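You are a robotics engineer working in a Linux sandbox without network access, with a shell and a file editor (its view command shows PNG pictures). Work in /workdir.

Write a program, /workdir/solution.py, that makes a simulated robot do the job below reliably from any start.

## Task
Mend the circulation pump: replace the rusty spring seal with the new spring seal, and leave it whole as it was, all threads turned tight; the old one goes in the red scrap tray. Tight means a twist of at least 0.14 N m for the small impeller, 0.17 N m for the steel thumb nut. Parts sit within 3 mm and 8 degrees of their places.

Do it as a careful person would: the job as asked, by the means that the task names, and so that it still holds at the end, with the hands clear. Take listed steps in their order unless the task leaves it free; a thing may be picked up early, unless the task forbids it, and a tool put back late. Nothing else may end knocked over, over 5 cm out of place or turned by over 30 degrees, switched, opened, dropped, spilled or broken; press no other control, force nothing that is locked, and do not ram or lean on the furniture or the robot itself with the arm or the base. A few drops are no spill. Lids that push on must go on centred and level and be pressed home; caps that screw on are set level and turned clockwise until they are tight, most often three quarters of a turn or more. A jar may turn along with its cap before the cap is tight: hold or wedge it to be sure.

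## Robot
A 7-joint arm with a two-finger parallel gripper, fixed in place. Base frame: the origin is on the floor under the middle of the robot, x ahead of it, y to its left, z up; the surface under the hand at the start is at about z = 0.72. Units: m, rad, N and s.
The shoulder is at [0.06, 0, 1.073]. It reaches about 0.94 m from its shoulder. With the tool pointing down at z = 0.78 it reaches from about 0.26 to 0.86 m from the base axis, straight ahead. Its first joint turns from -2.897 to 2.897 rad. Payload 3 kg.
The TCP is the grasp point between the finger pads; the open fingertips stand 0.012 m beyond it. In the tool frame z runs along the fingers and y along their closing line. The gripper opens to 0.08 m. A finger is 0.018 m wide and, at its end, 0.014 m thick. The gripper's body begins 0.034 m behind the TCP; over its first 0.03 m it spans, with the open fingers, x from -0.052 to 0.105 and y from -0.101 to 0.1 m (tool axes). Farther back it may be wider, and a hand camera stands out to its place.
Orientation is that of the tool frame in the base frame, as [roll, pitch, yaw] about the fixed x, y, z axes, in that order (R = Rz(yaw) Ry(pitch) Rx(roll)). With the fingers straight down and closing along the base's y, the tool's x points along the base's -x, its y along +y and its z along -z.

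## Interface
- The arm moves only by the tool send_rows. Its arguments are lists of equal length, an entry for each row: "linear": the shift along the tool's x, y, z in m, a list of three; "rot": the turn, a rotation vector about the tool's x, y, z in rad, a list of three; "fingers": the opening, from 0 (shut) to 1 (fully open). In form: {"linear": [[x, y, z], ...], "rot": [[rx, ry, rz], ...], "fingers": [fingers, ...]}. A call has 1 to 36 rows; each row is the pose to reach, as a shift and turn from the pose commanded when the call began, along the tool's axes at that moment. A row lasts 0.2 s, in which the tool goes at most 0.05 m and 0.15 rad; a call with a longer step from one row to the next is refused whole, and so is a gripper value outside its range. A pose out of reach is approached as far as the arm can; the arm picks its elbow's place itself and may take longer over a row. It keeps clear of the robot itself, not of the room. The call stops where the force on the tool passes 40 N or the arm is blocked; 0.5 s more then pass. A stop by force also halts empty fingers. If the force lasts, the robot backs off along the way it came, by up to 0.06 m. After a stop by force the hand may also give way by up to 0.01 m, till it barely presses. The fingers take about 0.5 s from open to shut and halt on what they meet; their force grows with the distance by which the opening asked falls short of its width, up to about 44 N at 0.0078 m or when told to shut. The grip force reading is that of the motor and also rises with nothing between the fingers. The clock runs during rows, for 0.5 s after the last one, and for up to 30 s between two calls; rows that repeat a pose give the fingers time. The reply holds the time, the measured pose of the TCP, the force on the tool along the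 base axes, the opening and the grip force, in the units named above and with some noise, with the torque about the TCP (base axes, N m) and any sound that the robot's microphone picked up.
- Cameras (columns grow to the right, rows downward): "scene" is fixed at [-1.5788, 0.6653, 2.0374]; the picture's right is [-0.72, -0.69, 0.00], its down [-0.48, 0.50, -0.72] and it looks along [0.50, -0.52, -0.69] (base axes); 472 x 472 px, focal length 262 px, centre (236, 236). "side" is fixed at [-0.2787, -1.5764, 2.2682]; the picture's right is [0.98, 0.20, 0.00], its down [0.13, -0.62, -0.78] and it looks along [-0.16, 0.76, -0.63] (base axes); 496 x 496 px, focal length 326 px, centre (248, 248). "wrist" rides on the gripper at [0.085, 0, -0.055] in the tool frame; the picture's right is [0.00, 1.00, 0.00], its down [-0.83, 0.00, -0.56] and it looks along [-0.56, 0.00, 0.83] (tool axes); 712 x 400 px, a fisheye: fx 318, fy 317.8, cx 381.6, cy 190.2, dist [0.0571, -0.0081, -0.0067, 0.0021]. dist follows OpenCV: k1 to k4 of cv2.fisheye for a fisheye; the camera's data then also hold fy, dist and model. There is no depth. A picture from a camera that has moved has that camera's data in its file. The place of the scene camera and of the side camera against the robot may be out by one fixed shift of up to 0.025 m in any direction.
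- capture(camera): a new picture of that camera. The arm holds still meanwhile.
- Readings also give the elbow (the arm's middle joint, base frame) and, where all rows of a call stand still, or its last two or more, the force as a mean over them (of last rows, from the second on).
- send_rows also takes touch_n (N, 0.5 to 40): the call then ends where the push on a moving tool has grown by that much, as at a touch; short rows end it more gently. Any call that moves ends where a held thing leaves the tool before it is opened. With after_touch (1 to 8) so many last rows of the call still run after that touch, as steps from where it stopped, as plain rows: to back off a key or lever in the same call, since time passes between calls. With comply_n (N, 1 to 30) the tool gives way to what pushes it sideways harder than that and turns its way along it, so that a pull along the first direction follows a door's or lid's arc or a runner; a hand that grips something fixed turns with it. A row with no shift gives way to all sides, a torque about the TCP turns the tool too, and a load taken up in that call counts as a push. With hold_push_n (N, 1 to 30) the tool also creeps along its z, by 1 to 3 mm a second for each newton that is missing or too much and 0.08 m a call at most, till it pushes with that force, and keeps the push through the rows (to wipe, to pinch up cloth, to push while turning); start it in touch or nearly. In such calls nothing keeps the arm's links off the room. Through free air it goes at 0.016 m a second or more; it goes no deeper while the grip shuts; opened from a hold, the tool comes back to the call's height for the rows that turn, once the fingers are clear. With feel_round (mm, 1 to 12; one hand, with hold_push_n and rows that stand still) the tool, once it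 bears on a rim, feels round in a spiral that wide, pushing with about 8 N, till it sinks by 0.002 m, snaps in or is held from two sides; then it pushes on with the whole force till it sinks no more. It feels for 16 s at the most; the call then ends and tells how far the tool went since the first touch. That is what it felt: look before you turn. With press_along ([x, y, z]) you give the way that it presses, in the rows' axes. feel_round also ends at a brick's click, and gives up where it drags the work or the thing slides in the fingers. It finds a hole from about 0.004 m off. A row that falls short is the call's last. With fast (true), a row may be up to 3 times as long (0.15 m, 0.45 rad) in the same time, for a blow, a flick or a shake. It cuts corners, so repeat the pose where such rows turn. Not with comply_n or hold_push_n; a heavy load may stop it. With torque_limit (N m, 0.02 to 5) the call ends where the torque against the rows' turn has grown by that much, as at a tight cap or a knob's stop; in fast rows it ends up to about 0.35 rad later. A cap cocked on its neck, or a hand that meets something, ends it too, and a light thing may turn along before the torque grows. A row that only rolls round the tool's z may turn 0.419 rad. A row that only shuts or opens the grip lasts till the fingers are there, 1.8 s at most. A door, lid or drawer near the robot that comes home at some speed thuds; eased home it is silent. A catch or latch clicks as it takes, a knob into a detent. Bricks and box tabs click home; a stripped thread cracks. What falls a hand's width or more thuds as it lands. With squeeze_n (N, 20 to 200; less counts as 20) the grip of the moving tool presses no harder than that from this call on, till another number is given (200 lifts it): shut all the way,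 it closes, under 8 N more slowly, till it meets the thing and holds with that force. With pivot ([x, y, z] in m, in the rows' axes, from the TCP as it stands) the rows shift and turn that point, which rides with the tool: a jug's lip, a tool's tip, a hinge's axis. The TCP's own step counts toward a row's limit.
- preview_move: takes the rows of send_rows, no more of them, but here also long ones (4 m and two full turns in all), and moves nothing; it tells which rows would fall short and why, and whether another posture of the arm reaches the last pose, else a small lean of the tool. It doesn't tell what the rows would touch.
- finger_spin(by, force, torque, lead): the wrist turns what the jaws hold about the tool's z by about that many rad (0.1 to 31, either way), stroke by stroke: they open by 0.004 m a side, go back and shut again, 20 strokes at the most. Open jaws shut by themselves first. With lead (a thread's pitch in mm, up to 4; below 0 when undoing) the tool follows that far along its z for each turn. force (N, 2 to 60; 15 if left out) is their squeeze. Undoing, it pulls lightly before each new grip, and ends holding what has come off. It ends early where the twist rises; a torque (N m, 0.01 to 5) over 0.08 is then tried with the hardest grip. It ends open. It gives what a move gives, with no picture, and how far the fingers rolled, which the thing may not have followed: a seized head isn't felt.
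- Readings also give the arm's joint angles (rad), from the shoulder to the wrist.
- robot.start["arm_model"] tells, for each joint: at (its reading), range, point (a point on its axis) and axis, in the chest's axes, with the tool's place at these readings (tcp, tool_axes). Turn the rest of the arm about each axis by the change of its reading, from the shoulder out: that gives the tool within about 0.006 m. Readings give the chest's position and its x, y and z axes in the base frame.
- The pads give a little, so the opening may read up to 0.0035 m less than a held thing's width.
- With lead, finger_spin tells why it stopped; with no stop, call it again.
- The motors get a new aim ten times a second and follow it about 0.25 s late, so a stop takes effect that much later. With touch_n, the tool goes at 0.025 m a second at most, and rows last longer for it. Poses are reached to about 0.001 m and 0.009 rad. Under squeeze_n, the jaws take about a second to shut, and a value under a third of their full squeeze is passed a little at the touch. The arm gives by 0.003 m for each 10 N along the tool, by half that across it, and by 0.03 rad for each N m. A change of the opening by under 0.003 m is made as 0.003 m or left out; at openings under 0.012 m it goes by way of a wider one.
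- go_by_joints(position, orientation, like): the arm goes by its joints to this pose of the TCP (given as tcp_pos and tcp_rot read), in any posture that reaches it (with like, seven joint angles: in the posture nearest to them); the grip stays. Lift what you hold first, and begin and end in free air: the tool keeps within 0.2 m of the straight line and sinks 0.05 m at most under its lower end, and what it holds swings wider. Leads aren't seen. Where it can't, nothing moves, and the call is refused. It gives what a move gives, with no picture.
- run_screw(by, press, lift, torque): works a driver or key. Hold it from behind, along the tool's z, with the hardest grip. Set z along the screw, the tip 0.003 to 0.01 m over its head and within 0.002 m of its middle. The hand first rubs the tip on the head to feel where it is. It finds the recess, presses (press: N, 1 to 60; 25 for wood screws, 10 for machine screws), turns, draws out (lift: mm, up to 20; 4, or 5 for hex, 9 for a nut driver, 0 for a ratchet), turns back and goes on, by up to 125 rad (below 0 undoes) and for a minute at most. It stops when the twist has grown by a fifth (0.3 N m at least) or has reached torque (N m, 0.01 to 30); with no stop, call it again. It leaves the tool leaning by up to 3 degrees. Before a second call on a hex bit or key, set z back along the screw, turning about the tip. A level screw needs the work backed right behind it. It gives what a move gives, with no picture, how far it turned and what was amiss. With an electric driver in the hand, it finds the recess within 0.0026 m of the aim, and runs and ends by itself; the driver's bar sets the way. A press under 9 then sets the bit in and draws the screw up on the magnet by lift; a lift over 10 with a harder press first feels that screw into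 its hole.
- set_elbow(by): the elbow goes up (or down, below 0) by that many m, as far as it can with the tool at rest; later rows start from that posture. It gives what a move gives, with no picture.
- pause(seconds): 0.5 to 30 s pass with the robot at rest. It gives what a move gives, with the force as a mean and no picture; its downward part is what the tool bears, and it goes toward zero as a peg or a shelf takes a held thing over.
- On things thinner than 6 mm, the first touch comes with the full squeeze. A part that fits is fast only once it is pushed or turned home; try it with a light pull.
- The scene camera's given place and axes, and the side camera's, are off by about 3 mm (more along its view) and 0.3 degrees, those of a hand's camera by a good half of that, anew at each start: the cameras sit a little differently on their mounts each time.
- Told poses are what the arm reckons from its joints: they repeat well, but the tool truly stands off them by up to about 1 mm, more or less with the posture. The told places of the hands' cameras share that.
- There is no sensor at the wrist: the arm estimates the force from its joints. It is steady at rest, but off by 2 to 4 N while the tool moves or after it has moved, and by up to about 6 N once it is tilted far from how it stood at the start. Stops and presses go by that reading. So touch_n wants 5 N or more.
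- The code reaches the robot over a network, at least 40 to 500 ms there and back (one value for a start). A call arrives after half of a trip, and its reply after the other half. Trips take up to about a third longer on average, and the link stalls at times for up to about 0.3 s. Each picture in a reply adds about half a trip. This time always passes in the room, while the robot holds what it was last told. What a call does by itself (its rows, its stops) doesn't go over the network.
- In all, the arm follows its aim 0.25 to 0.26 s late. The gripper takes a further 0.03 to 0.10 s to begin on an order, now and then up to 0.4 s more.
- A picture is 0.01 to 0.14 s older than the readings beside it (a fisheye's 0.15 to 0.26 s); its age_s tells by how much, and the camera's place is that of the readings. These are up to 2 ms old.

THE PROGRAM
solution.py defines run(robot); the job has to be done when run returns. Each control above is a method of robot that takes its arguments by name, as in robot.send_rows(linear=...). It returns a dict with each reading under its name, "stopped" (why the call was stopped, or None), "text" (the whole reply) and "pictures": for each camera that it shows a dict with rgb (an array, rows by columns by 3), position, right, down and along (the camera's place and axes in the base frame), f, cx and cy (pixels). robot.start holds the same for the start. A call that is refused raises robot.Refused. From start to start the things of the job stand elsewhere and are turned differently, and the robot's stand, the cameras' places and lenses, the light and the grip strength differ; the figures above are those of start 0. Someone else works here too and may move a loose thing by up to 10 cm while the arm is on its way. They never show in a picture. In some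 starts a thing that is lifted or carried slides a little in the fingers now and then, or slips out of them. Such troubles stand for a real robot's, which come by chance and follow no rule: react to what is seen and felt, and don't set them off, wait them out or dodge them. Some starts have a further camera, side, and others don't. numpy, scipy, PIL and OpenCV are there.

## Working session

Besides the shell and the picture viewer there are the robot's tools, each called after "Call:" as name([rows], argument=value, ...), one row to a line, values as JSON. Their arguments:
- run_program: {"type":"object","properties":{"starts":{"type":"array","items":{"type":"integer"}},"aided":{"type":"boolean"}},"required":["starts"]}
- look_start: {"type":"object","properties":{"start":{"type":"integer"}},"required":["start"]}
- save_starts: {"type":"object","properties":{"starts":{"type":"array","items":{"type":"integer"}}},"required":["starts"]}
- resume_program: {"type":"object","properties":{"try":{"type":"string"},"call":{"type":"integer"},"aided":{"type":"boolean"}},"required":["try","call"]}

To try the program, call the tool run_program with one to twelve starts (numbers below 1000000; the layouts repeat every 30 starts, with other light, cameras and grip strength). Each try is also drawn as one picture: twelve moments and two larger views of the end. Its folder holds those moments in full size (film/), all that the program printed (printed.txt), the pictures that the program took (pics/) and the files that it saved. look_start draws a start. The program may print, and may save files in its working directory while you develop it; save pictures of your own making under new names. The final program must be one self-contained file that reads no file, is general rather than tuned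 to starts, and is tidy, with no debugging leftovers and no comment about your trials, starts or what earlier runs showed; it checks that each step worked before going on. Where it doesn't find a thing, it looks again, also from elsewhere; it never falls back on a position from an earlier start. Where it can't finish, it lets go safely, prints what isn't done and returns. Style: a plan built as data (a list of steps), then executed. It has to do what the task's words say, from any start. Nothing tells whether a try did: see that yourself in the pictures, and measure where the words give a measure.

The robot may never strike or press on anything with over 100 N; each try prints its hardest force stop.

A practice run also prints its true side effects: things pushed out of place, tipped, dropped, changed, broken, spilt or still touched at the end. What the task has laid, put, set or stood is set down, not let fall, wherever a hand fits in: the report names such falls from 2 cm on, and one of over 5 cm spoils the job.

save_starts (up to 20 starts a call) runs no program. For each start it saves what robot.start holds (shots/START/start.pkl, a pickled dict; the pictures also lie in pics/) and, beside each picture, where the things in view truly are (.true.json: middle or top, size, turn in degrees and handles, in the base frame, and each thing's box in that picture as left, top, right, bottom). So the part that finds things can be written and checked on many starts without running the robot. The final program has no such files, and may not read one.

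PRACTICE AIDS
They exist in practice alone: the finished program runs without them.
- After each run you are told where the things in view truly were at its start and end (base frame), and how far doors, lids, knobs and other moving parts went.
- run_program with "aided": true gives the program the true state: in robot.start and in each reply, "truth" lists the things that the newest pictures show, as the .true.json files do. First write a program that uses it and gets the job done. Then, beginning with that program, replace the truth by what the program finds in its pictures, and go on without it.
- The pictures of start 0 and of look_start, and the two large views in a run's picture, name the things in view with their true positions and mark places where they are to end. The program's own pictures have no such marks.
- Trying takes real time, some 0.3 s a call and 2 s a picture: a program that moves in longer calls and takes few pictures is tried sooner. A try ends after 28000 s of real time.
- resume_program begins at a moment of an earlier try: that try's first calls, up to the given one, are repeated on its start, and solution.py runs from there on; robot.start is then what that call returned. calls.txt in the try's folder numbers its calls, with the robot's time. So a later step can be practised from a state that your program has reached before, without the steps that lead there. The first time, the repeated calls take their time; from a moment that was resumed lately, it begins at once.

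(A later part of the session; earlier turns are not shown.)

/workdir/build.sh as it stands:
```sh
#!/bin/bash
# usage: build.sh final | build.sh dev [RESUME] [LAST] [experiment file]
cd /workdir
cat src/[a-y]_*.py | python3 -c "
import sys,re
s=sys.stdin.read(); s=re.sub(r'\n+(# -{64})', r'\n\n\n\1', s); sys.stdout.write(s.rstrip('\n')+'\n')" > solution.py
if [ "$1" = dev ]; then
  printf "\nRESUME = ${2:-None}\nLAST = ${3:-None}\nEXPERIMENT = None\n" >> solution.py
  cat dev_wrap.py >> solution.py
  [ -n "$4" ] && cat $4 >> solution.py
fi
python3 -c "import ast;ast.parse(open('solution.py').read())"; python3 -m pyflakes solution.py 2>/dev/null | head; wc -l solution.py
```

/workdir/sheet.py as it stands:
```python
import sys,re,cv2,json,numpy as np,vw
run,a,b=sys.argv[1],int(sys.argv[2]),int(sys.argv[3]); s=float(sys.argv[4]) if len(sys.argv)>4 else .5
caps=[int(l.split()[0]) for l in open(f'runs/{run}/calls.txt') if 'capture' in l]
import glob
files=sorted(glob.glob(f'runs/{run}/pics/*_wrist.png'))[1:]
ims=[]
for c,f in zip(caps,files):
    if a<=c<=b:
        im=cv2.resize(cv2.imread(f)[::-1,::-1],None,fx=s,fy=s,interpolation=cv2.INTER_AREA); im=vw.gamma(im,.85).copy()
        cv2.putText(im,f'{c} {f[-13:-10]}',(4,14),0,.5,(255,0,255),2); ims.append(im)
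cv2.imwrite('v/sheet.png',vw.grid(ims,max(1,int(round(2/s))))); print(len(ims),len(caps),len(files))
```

View /workdir/v/sheet.png

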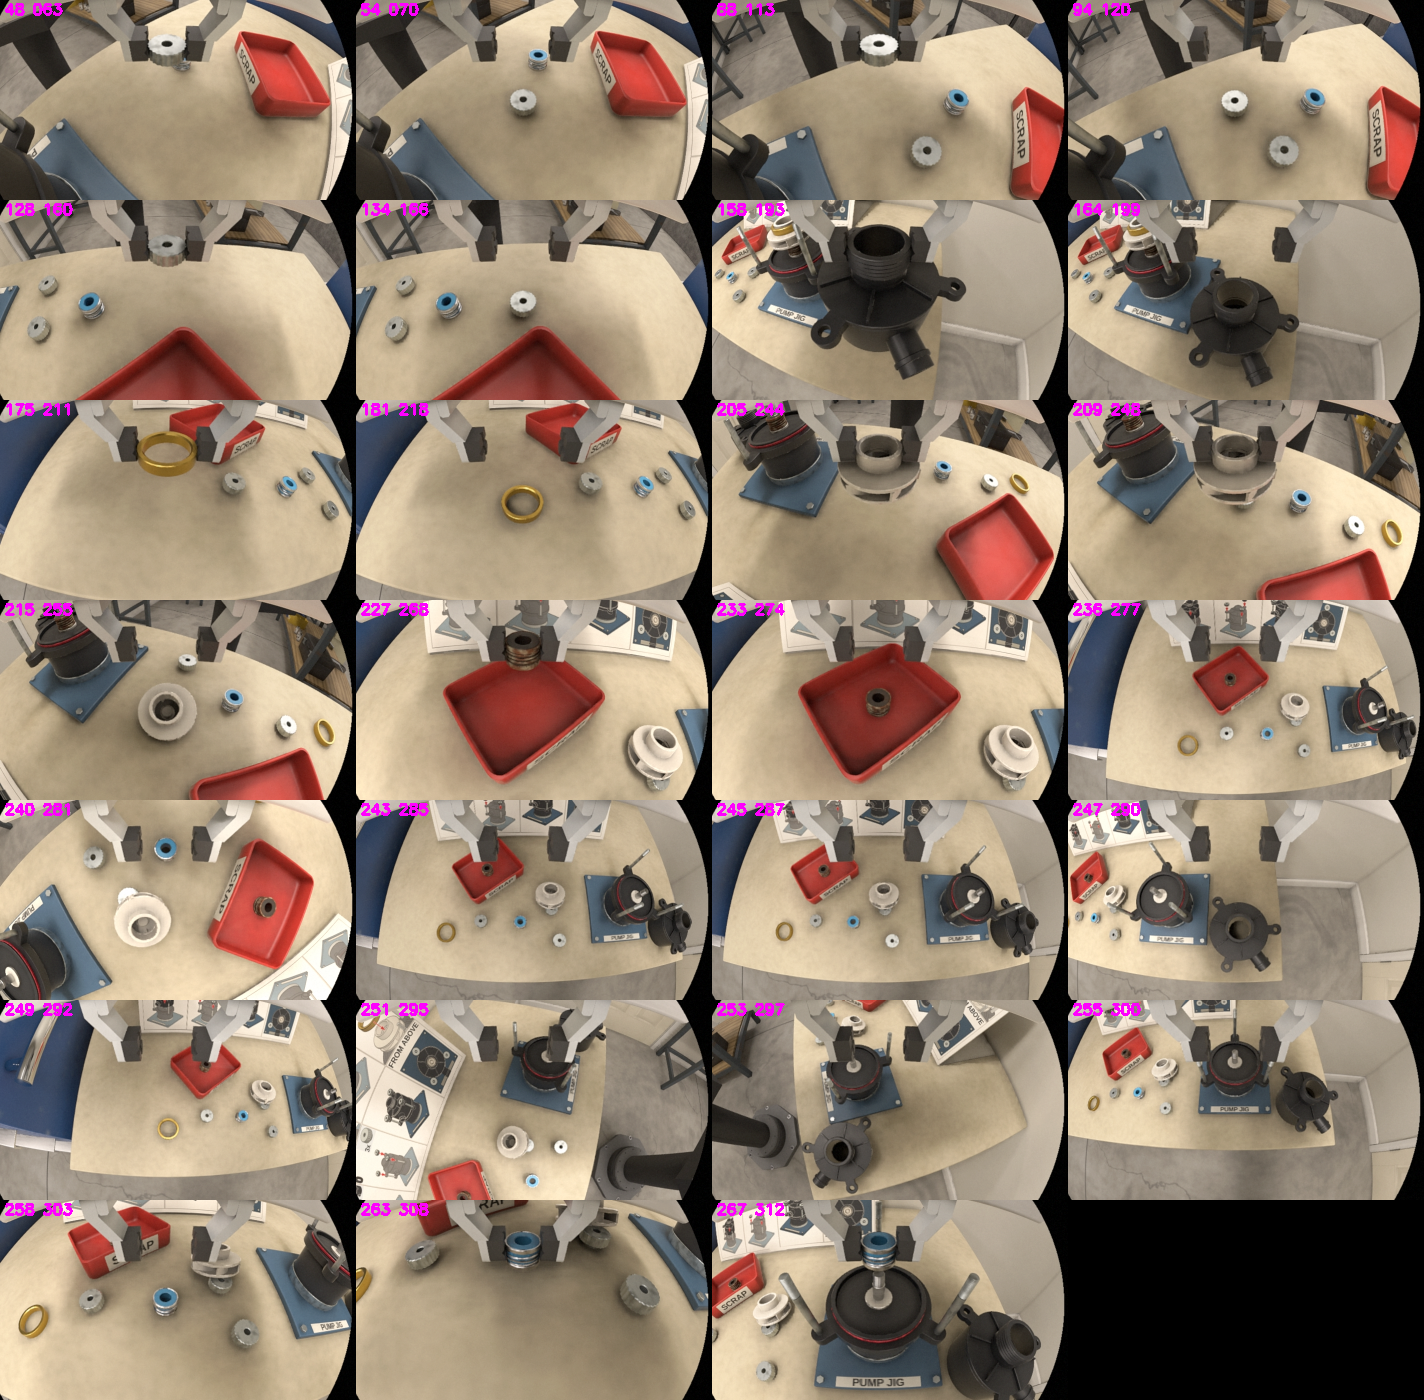

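```bash
cd /workdir; for s in 152 153 154 155 156 157 158 159 160 161 162 163; do echo -n "$s: "; grep -c capture runs/054_start$s/calls.txt; done; python3 sheet.py 054_start155 160 450; cp v/sheet.png v/s155.png; python3 sheet.py 054_start158 12 700 0.4; cp v/sheet.png v/s158.png
```

```text
152: 45
153: 44
154: 75
155: 74
156: 44
157: 49
158: 72
159: 45
160: 46
161: 45
162: 47
163: 44
52 74 74
66 72 72
```

View /workdir/v/s155.png

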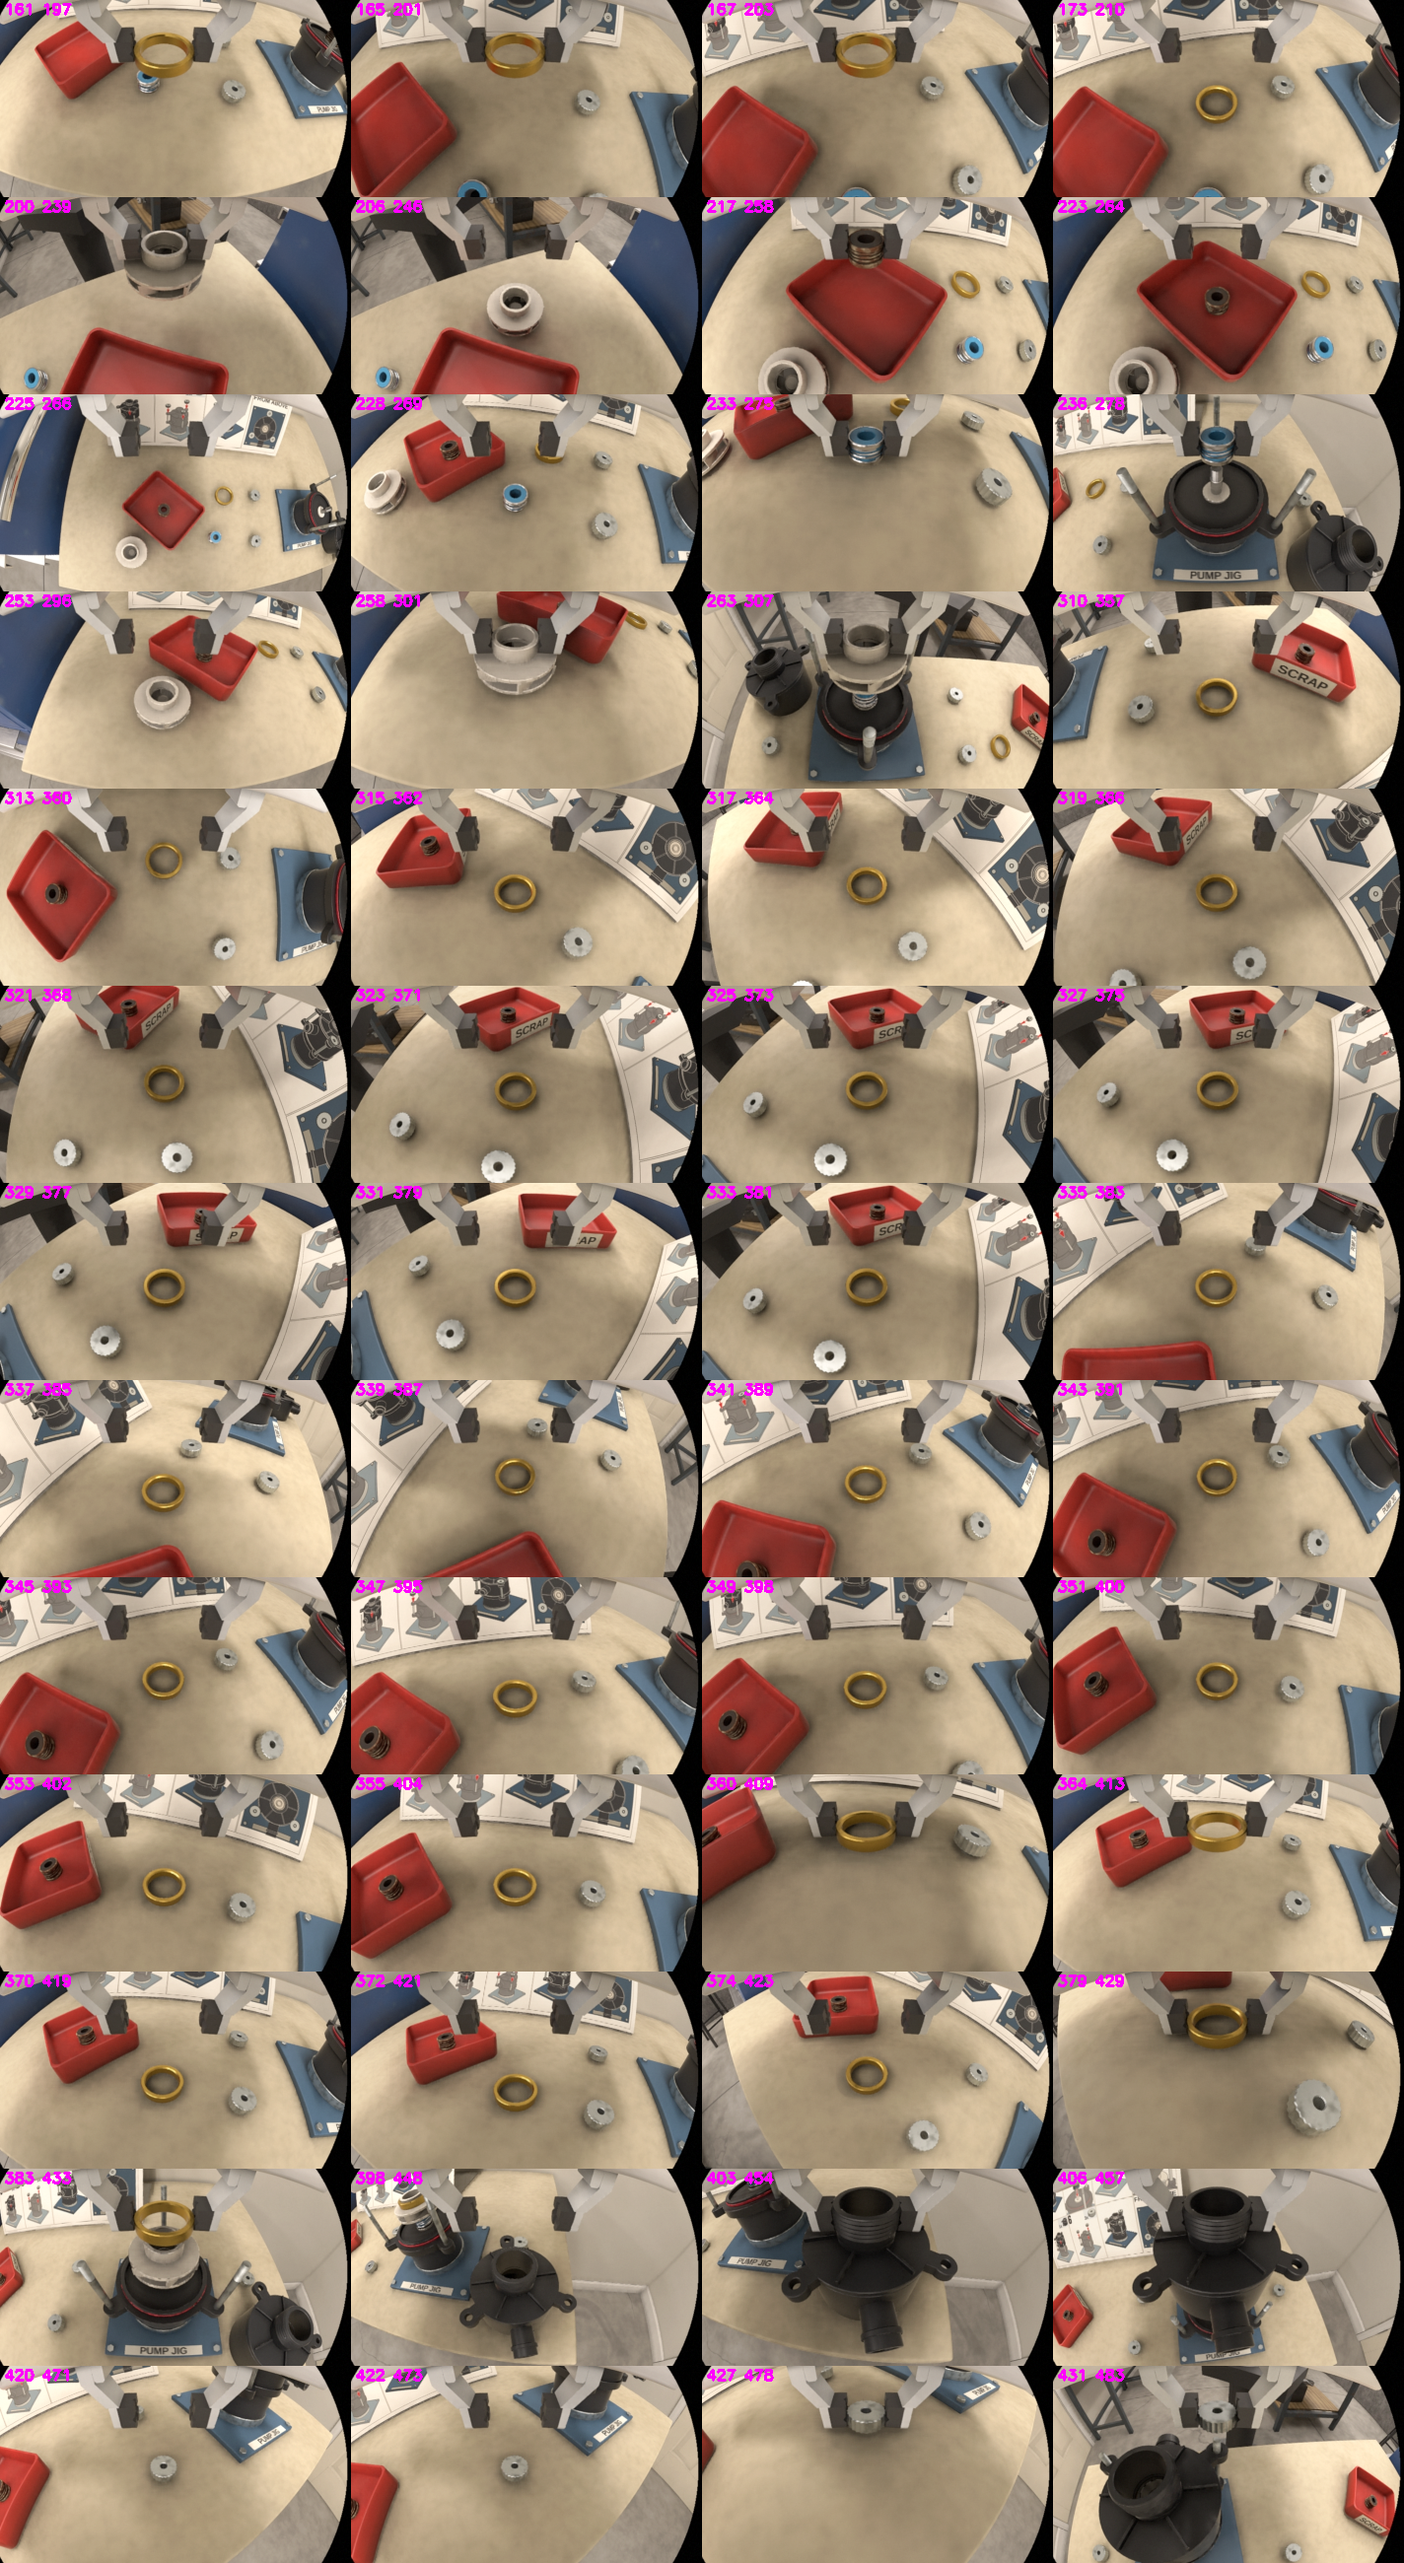

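View /workdir/v/s158.png

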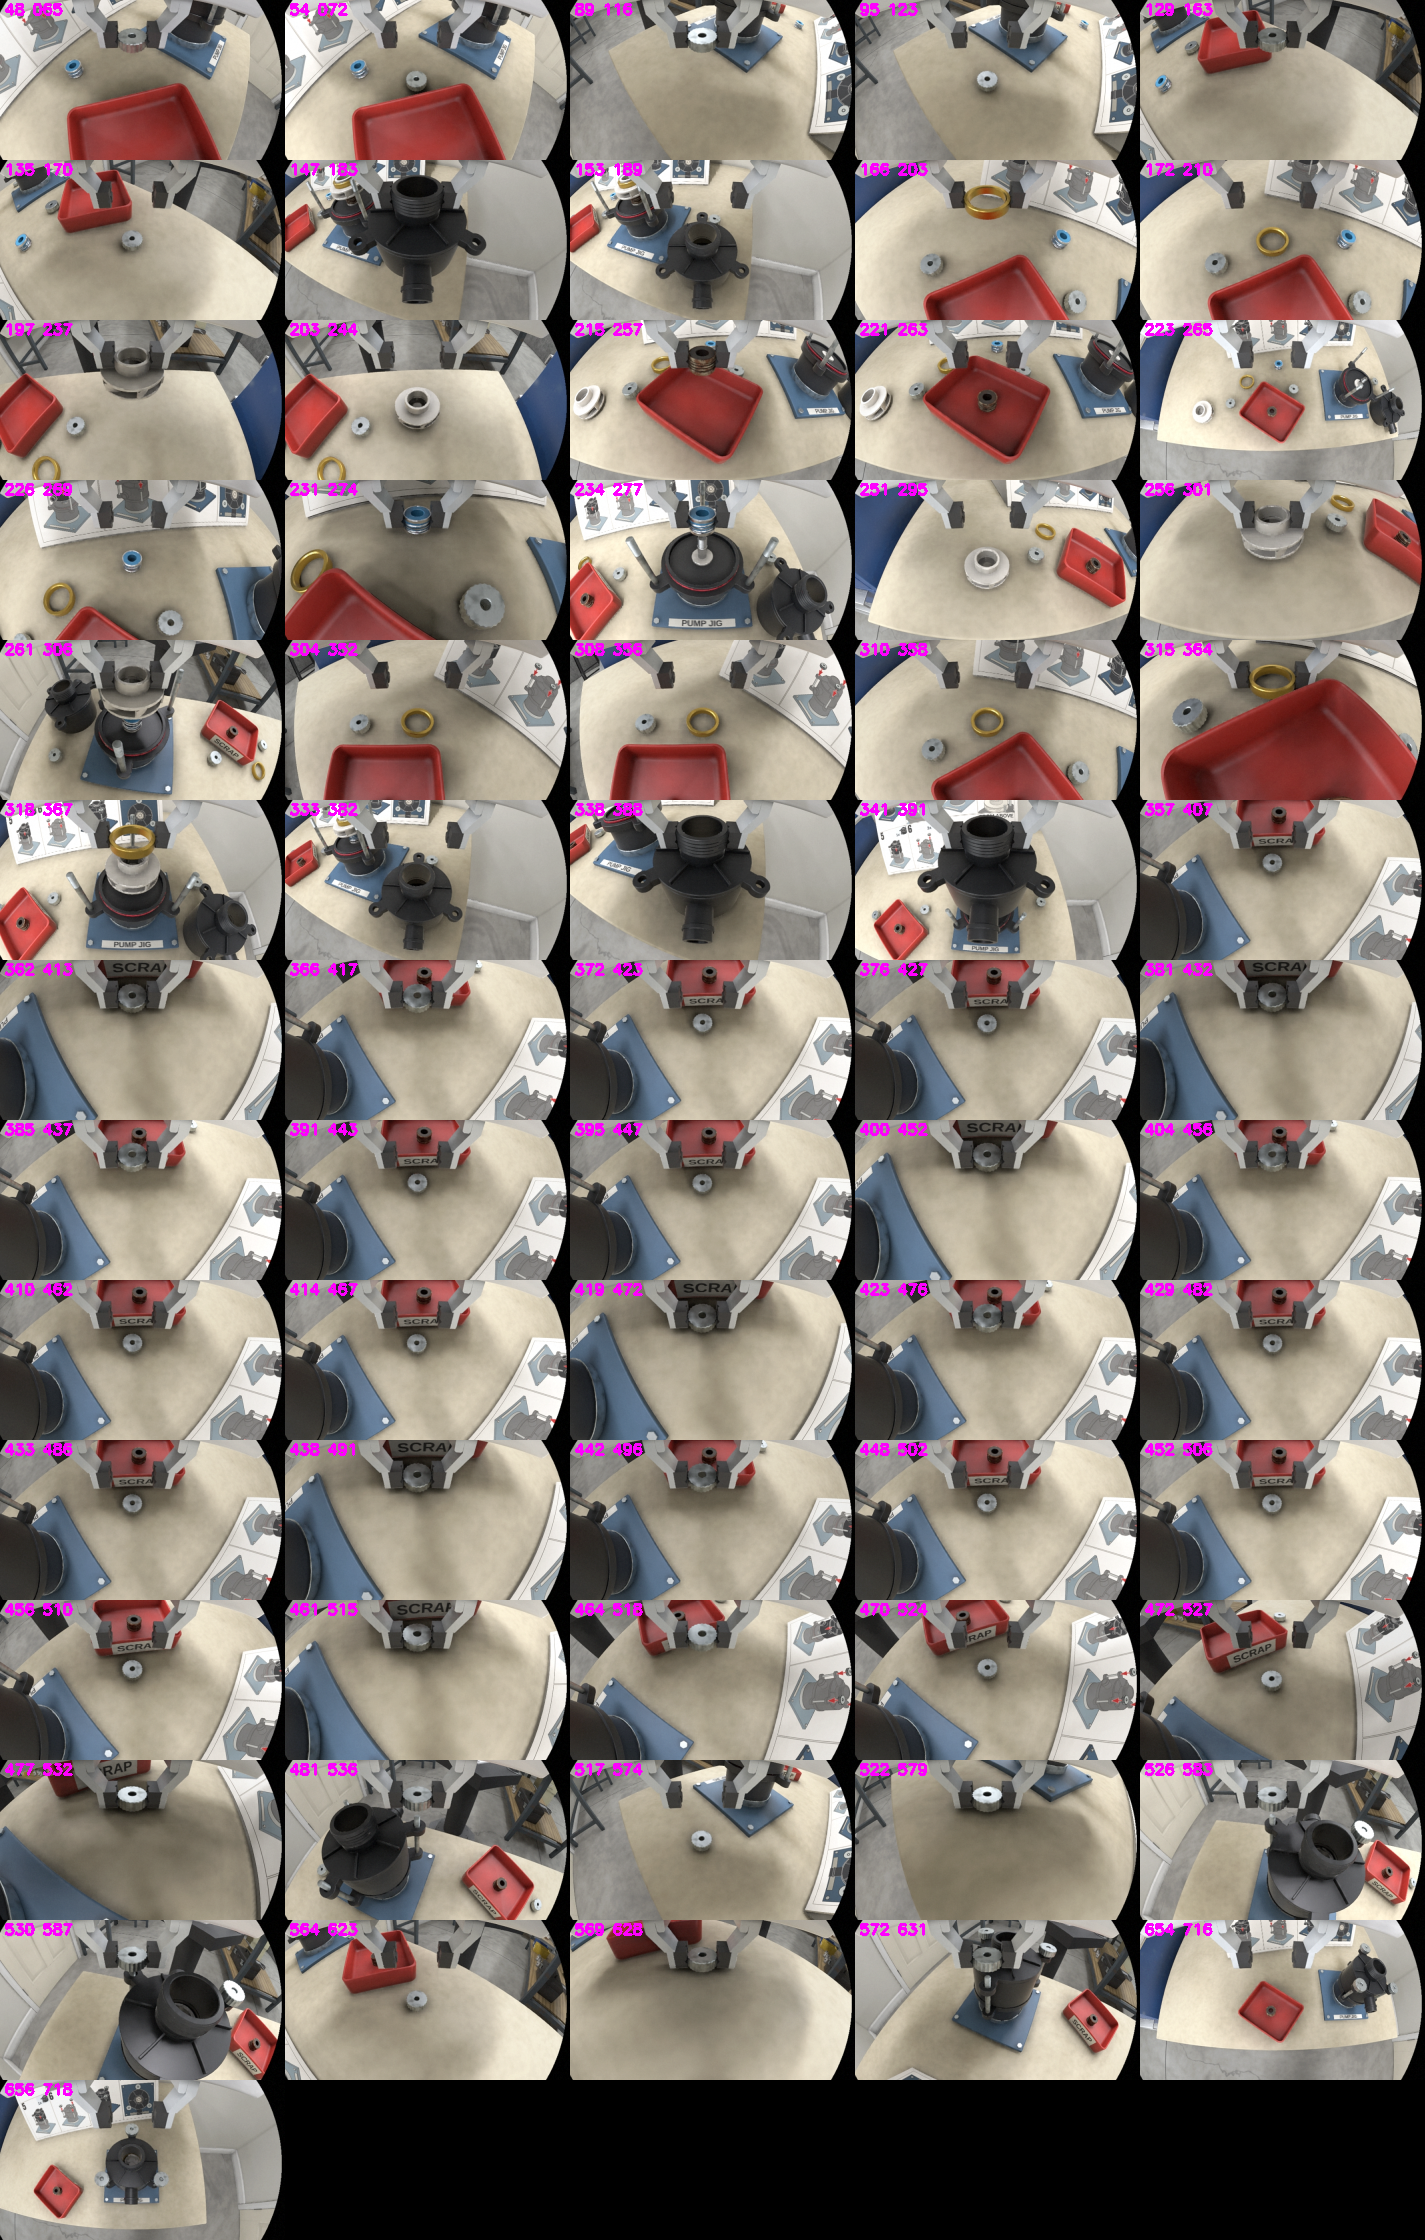

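```bash
cd /workdir; ./build.sh dev None 21
```

```text
1668 solution.py
```

Call:
run_program(starts=[154,155,158], aided=true)

```text
start 154: the program ran to its end; ended at 485 s after 211 calls; force stops 0; side effects: none; picture: runs/055_start154/film.png
truly, at the start (base frame, m): new spring seal middle [0.423, 0.546, 0.728], turned -180.0 degrees; small pump housing middle [0.588, 0.418, 0.828], turned -45.0 degrees; steel thumb nut middle [0.631, 0.462, 0.847], turned -45.0 degrees; steel thumb nut middle [0.533, 0.431, 0.847], turned -45.0 degrees; steel thumb nut middle [0.601, 0.364, 0.847], turned -45.0 degrees; red scrap tray top [0.452, 0.67, 0.724], turned -8.0 degrees
truly, at the end (base frame, m): new spring seal middle [0.423, 0.546, 0.728], turned -180.0 degrees; wear ring middle [0.59, 0.421, 0.832], turned -43.0 degrees; small pump housing middle [0.605, 0.357, 0.809], turned -13.0 degrees; small impeller middle [0.59, 0.421, 0.823], turned -44.0 degrees; steel thumb nut middle [0.371, 0.599, 0.726], turned 140.0 degrees; steel thumb nut middle [0.541, 0.507, 0.726], turned 90.0 degrees; steel thumb nut middle [0.458, 0.479, 0.726], turned 96.0 degrees; red scrap tray top [0.452, 0.67, 0.724], turned -8.0 degrees; red scrap tray middle [0.452, 0.67, 0.735], turned -8.0 degrees; pump leaflet middle [0.636, 0.761, 0.853], turned -45.0 degrees
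park housing: the part has left the fingers
park housing: a part is not to be seen on the table
park housing: a part is not to be seen on the table
park housing: a part is not to be seen on the table
park housing: a part is not to be seen on the table
park housing: a part is not to be seen on the table
Not done from 8 park housing

start 155: the program ran to its end; ended at 809 s after 391 calls; force stops 0; side effects: none; picture: runs/055_start155/film.png
truly, at the start (base frame, m): new spring seal middle [0.513, 0.387, 0.728], turned -92.0 degrees; small pump housing middle [0.623, 0.241, 0.828], turned -45.0 degrees; steel thumb nut middle [0.667, 0.285, 0.847], turned -45.0 degrees; red scrap tray top [0.409, 0.496, 0.724], turned 94.0 degrees; red scrap tray middle [0.409, 0.496, 0.735], turned 94.0 degrees
truly, at the end (base frame, m): wear ring middle [0.626, 0.244, 0.832], turned 149.0 degrees; small pump housing middle [0.623, 0.242, 0.829], turned -45.0 degrees; small impeller middle [0.626, 0.244, 0.823], turned -32.0 degrees; steel thumb nut middle [0.594, 0.388, 0.726], turned -17.0 degrees; steel thumb nut middle [0.569, 0.254, 0.847], turned -77.0 degrees; steel thumb nut middle [0.74, 0.176, 0.726], turned 105.0 degrees; rusty spring seal middle [0.41, 0.496, 0.732], turned -45.0 degrees; red scrap tray top [0.409, 0.496, 0.724], turned 94.0 degrees; red scrap tray middle [0.409, 0.496, 0.735], turned 94.0 degrees; pump leaflet middle [0.641, 0.608, 0.853], turned -47.0 degrees
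done, 809 s, cpu 24

start 158: the program ran to its end; ended at 914 s after 395 calls; force stops 0; side effects: none; picture: runs/055_start158/film.png
truly, at the start (base frame, m): new spring seal middle [0.518, 0.608, 0.728], turned 128.0 degrees; small pump housing middle [0.588, 0.418, 0.828], turned -45.0 degrees; steel thumb nut middle [0.632, 0.462, 0.847], turned -45.0 degrees; steel thumb nut middle [0.533, 0.431, 0.847], turned -45.0 degrees; steel thumb nut middle [0.601, 0.363, 0.847], turned -45.0 degrees; red scrap tray top [0.412, 0.527, 0.724], turned 101.0 degrees; red scrap tray middle [0.412, 0.527, 0.735], turned 101.0 degrees
truly, at the end (base frame, m): wear ring middle [0.59, 0.421, 0.832], turned 129.0 degrees; small pump housing middle [0.588, 0.419, 0.829], turned -45.0 degrees; small impeller middle [0.591, 0.421, 0.823], turned -154.0 degrees; steel thumb nut middle [0.364, 0.607, 0.726], turned 31.0 degrees; steel thumb nut middle [0.533, 0.431, 0.847], turned 94.0 degrees; steel thumb nut middle [0.712, 0.361, 0.726], turned 97.0 degrees; rusty spring seal middle [0.412, 0.527, 0.732], turned -45.0 degrees; red scrap tray top [0.412, 0.527, 0.724], turned 101.0 degrees; red scrap tray middle [0.412, 0.527, 0.735], turned 101.0 degrees; pump leaflet middle [0.663, 0.692, 0.853], turned -35.0 degrees
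done, 914 s, cpu 25
```

```bash
cd /workdir; cp final_053.py solution.py; ls runs | tail -3
```

```text
055_start154
055_start155
055_start158
```

```bash
cd /workdir; sed -n '/==== 7/,$p' runs/055_start154/log.txt | cut -c1-210 | head -50; python3 sheet.py 055_start154 140 175
```

```text
 137  308.6 ==== 7 take off housing
 137  308.6 > take_off housing
 138  310.8   . 4r d[0.1,0.0,-97.7] rz-0.00 f35  -> [371.4,598.5,894.5] w35.0 g0 F[1, 2, 0] Tz0.03 J7 -1.64
 139  313.9   . 13r d[24.2,144.4,0.1] rz1.60 f51  -> [484.9,505.6,894.8] w50.8 g0 F[0, 0, 0] Tz0.13 J7 -0.39
 140  317.1   . 13r d[132.7,-25.9,0.0] rz1.48 f51  -> [589.1,421.3,894.3] w50.8 g0 F[1, 1, -1] Tz0.10 J7 0.74
 141  318.1   . 2r d[-0.1,-0.3,10.0] rz-0.00 f51  -> [589.0,420.5,884.3] w50.8 g0 F[0, 0, 0] Tz-0.01 J7 0.74
 142  319.1   . 2r d[-0.3,-0.1,-0.0] rz0.00 f51  -> [589.7,420.5,884.6] w50.8 g0 F[0, 0, 0] Tz-0.05 J7 0.74
 143  320.9   . 6r d[0.0,-0.0,22.1] rz0.00 f51 {'touch_n': 6.0} -> [590.3,420.5,861.9] w50.8 g0 F[0, 1, 0] Tz0.15 J7 0.76
 144  322.0   . 1r d[0.0,0.0,0.0] rz0.00 f33  -> [590.4,420.5,862.0] w39.9 g33 F[1, 1, 0] Tz0.15 J7 0.76
 145  326.4   . 19r d[-0.0,0.0,-72.0] rz-0.00 f33 {'touch_n': 30} -> [589.7,421.1,934.2] w39.9 g33 F[2, 0, -2] Tz0.07 J7 0.74
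 145  326.4 ==== 8 park housing
 145  326.4 > park housing
 145  326.4   > set_down housing
 145  326.4     > choose_hand housing
 145  326.4     < choose_hand uv [-64.0,-128.0,0.0] yaw 15 tilt 0
 146  327.6     . 2r d[-0.0,0.0,-1.6] rz-0.00 f33  -> [589.8,420.9,935.6] w39.9 g33 F[1, 0, -3] Tz0.09 J7 0.74
 147  329.4     . 7r d[63.8,-128.0,0.0] rz-0.26 f33  -> [628.6,305.9,936.1] w32.0 g0 F[0, 1, 0] Tz0.07 J7 0.34 STOP stopped in row 6: the held thing left the tool; the commanded pose is 
 147  329.4   !! set_down: Slipped the part has left the fingers
 147  329.4 !! park: Slipped the part has left the fingers
 147  329.4 > note_slip housing
 148  330.4   . 2r d[0.1,0.0,-20.0] rz0.00 f51  -> [628.4,306.0,955.8] w50.8 g0 F[1, 2, 0] Tz0.05 J7 0.33
 148  330.4   > search housing
 149  331.9     . 4r d[0.2,-0.0,15.6] rz0.22 f51  -> [627.6,305.7,940.6] w50.8 g0 F[1, 1, 0] Tz0.12 J7 0.58
 150  331.9     picture
 150  331.9     > review 
 150  331.9     < review right nut [-54.0,135.4,0.0] est-true [-2.3,-1.2,0.4] tilt 0 yaw 96.0
 151  336.3     . 7r d[-33.6,268.2,-10.2] rz0.00 f51  -> [462.0,518.9,939.9] w50.8 g0 F[0, 1, 0] Tz0.03 J7 0.97
 152  336.3     picture
 152  336.3     > review 
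 152  336.3     < review right nut [-52.5,135.3,0.0] est-true [-1.1,-0.2,0.4] tilt 0 yaw 96.0; rear nut [-29.9,281.1,0.0] est-true [-1.8,-1.5,0.4] tilt 0 yaw 140.0; new seal [-29.8,206.9,0.0] est-true [-1.1,-0.
 153  339.9     . 7r d[-0.0,-280.0,-0.0] rz0.00 f51  -> [661.1,321.4,940.3] w50.8 g0 F[1, 3, 1] Tz0.12 J7 0.58
 154  339.9     picture
 154  339.9     > review 
 155  344.8     . 12r d[8.6,476.2,2.4] rz0.00 f51  -> [316.3,651.1,939.9] w50.8 g0 F[1, 1, 0] Tz0.04 J7 1.24
 156  344.8     picture
 156  344.8     > review 
 156  344.8     < review right nut [-51.3,135.5,0.0] est-true [-0.4,0.8,0.4] tilt 0 yaw 96.0; rear nut [-27.8,280.8,0.0] est-true [-0.1,-0.3,0.4] tilt 0 yaw 140.0; new seal [-27.8,206.3,0.0] est-true [0.7,0.2,0
 157  349.0     . 12r d[-46.9,-256.2,-14.4] rz1.24 f51  -> [533.7,505.5,940.3] w50.8 g0 F[-1, 2, 0] Tz0.09 J7 1.94
 158  349.0     picture
 158  349.0     > review 
 158  349.0     < review left nut [26.4,95.6,0.0] est-true [-0.4,-0.1,0.4] tilt 0 yaw 90.0; right nut [-53.0,135.0,0.0] est-true [-1.3,-0.8,0.4] tilt 0 yaw 96.0; new seal [-29.7,206.6,0.0] est-true [-0.8,-0.9,0
 159  356.0     . 22r d[-165.5,-48.2,-51.2] rz-2.48 f51  -> [660.7,378.5,940.3] w50.8 g0 F[1, 1, 1] Tz0.05 J7 -0.41
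 160  356.0     picture
 160  356.0     > review 
 161  361.6     . 12r d[-48.1,117.7,-14.8] rz1.24 f51  -> [533.5,364.2,939.8] w50.8 g0 F[1, 2, 1] Tz0.16 J7 0.75
 162  361.6     picture
 162  361.6     > review 
 162  361.6     < review right nut [-53.3,135.4,0.0] est-true [-1.8,-0.7,0.4] tilt 0 yaw 96.0; new seal [-30.4,206.6,0.0] est-true [-1.3,-1.3,0.4] tilt 0 yaw -180.0
 162  361.6   !! search: Setback a part is not to be seen on the table
 162  361.6 !! note_slip: Setback a part is not to be seen on the table
13 43 43
```

View /workdir/v/sheet.png

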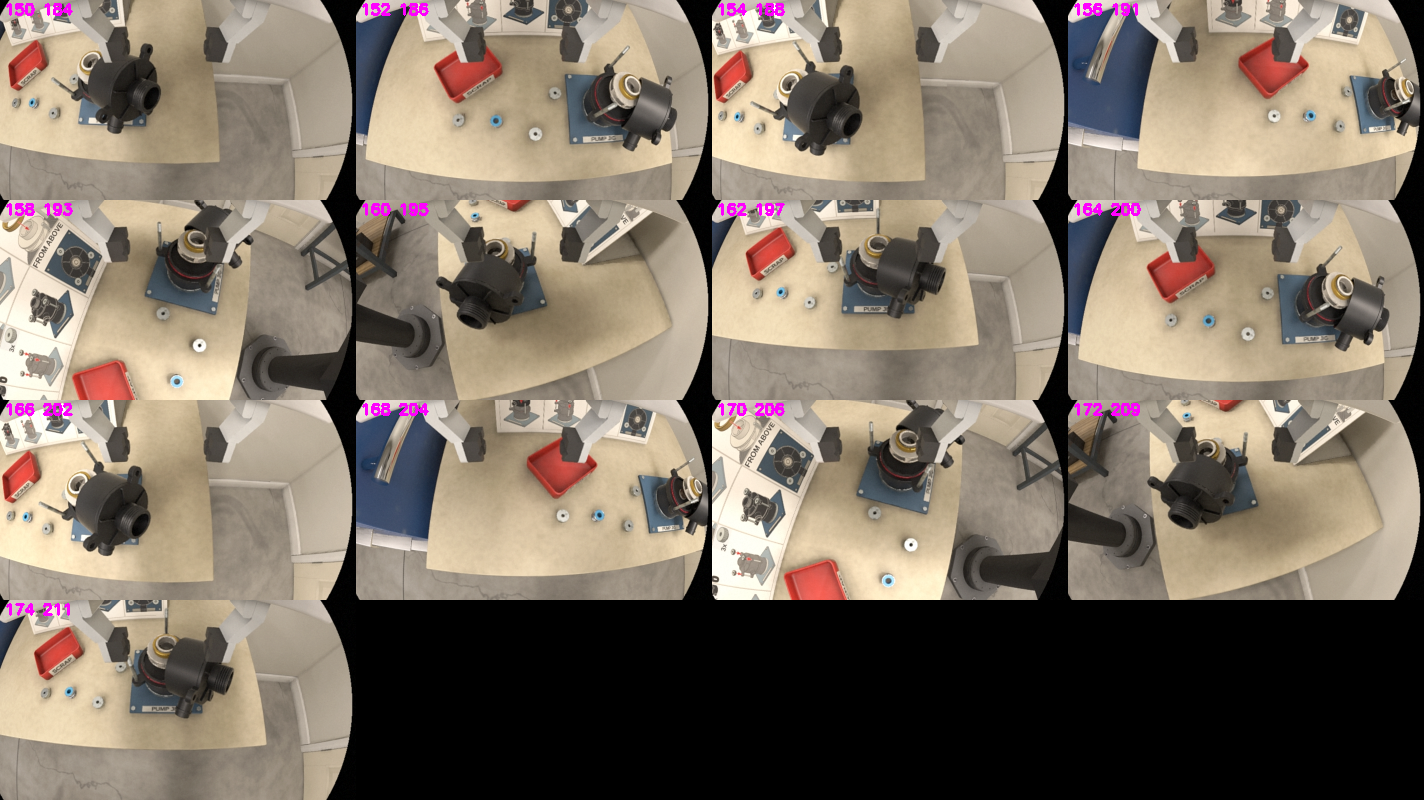

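```bash
cd /workdir; sed -n '/==== 18/,/==== 19/p' runs/055_start155/log.txt | grep -v "^ *[0-9]* *[0-9.]* *\. \|picture\|> " | cut -c1-250 | head -50; echo; grep "< choose_hand\|====" runs/055_start158/log.txt | cut -c1-120 | awk '{printf "%s;", $0} END {print ""}' | sed 's/  */ /g'
```

```text
 295  615.8 ==== 18 put on wear ring
 295  615.8       < choose_hand uv [-40.4,219.9,0.0] yaw 167 tilt 0
 299  620.7       < review left nut [-39.3,147.2,0.0] est-true [0.6,0.2,0.9] tilt 0 yaw 139.0; wear ring [-40.5,219.7,0.0] est-true [0.5,-0.5,0.9] tilt 0 yaw -45.0; rusty seal [25.8,330.7,4.0] est-true [-0.3,-0.2,0.9] tilt 0 yaw -45.0
 299  620.7       < choose_hand uv [-40.5,219.7,0.0] yaw 167 tilt 0
 304  628.9       < note_hold True offset [0.7,0.0,13.9] seen [0.8,0.5,13.9] turn 147.9 est-true [0.5,0.6,0.9] tilt 0 yaw -45.0
 309  638.5     < recheck_hold True offset [0.7,-0.0,14.4] seen [0.8,0.5,14.4] turn 147.9 est-true [0.1,-0.0,1.1] tilt 0 yaw 149.0
 312  645.0   < offer True h [0.5,-0.2,-0.1]
 322  657.8   < feel_top -0.3 mm
 322  657.8 ==== 19 put on housing

 0 0.0 ==== 0 survey; 15 27.9 ==== 1 take off left nut; 43 108.0 ==== 2 park left nut; 43 108.0 < choose_hand uv [8.0,148.0,0.0] yaw -49 tilt 0; 48 119.6 < choose_hand uv [8.0,148.0,0.0] yaw -49 tilt 0; 54 131.2 ==== 3 take off right nut; 83 213.0 ==== 4 park right nut; 83 213.0 < choose_hand uv [44.0,-128.0,0.0] yaw 138 tilt 0; 87 218.3 < choose_hand uv [44.0,-128.0,0.0] yaw 138 tilt 0; 93 229.5 ==== 5 take off rear nut; 125 326.8 ==== 6 park rear nut; 125 326.8 < choose_hand uv [-28.0,292.0,0.0] yaw 57 tilt 0; 129 334.6 < choose_hand uv [-28.0,292.0,0.0] yaw 57 tilt 0; 135 346.1 ==== 7 take off housing; 142 362.2 ==== 8 park housing; 142 362.2 < choose_hand uv [-52.0,-128.0,0.0] yaw 15 tilt 0; 146 367.6 < choose_hand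 uv [-52.0,-128.0,0.0] yaw 15 tilt 0; 152 379.2 ==== 9 take off wear ring; 159 391.8 ==== 10 park wear ring; 159 391.8 < choose_hand uv [-52.0,364.0,0.0] yaw -0 tilt 0; 163 399.1 < choose_hand uv [-52.0,364.0,0.0] yaw -0 tilt 0; 169 410.4 ==== 11 take off impeller; 190 465.3 ==== 12 park impeller; 190 465.3 < choose_hand uv [-100.0,112.0,0.0] yaw 87 tilt 0; 194 472.2 < choose_hand uv [-100.0,112.0,0.0] yaw 87 tilt 0; 200 483.4 ==== 13 take off rusty seal; 207 499.0 ==== 14 scrap rusty seal; 207 499.0 < choose_hand uv [-50.0,202.7,4.0] yaw -0 tilt 0; 211 505.2 < choose_hand uv [-50.5,202.0,4.0] yaw -0 tilt 0; 219 519.8 ==== 15 put on new seal; 219 519.8 < choose_hand uv [81.2,183.9,0.0] yaw -0 tilt 0; 222 524.4 < choose_hand uv [81.4,183.8,0.0] yaw -0 tilt 0; 244 568.8 ==== 16 put on impeller; 244 568.8 < choose_hand uv [-99.5,112.1,0.0] yaw 78 tilt 0; 248 575.3 < choose_hand uv [-99.5,112.6,0.0] yaw 78 tilt 0; 283 667.9 ==== 17 tighten impeller; 298 694.4 ==== 18 put on wear ring; 298 694.4 < choose_hand uv [-52.0,364.2,0.0] yaw -174 tilt 0; 302 700.5 < choose_hand uv [-52.1,364.3,0.0] yaw -174 tilt 0; 325 743.8 ==== 19 put on housing; 325 743.8 < choose_hand uv [-51.5,-128.3,0.0] yaw 18 tilt 0; 329 748.5 < choose_hand uv [-51.1,-128.2,0.0] yaw 18 tilt 0; 348 786.3 ==== 20 put on left nut; 348 786.3 < choose_hand uv [8.3,149.0,0.0] yaw -48 tilt 0; 351 791.0 < choose_hand uv [8.3,148.0,0.0] yaw -54 tilt 0; 353 793.6 < choose_hand uv [8.1,148.3,0.0] yaw -54 tilt 0;
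```

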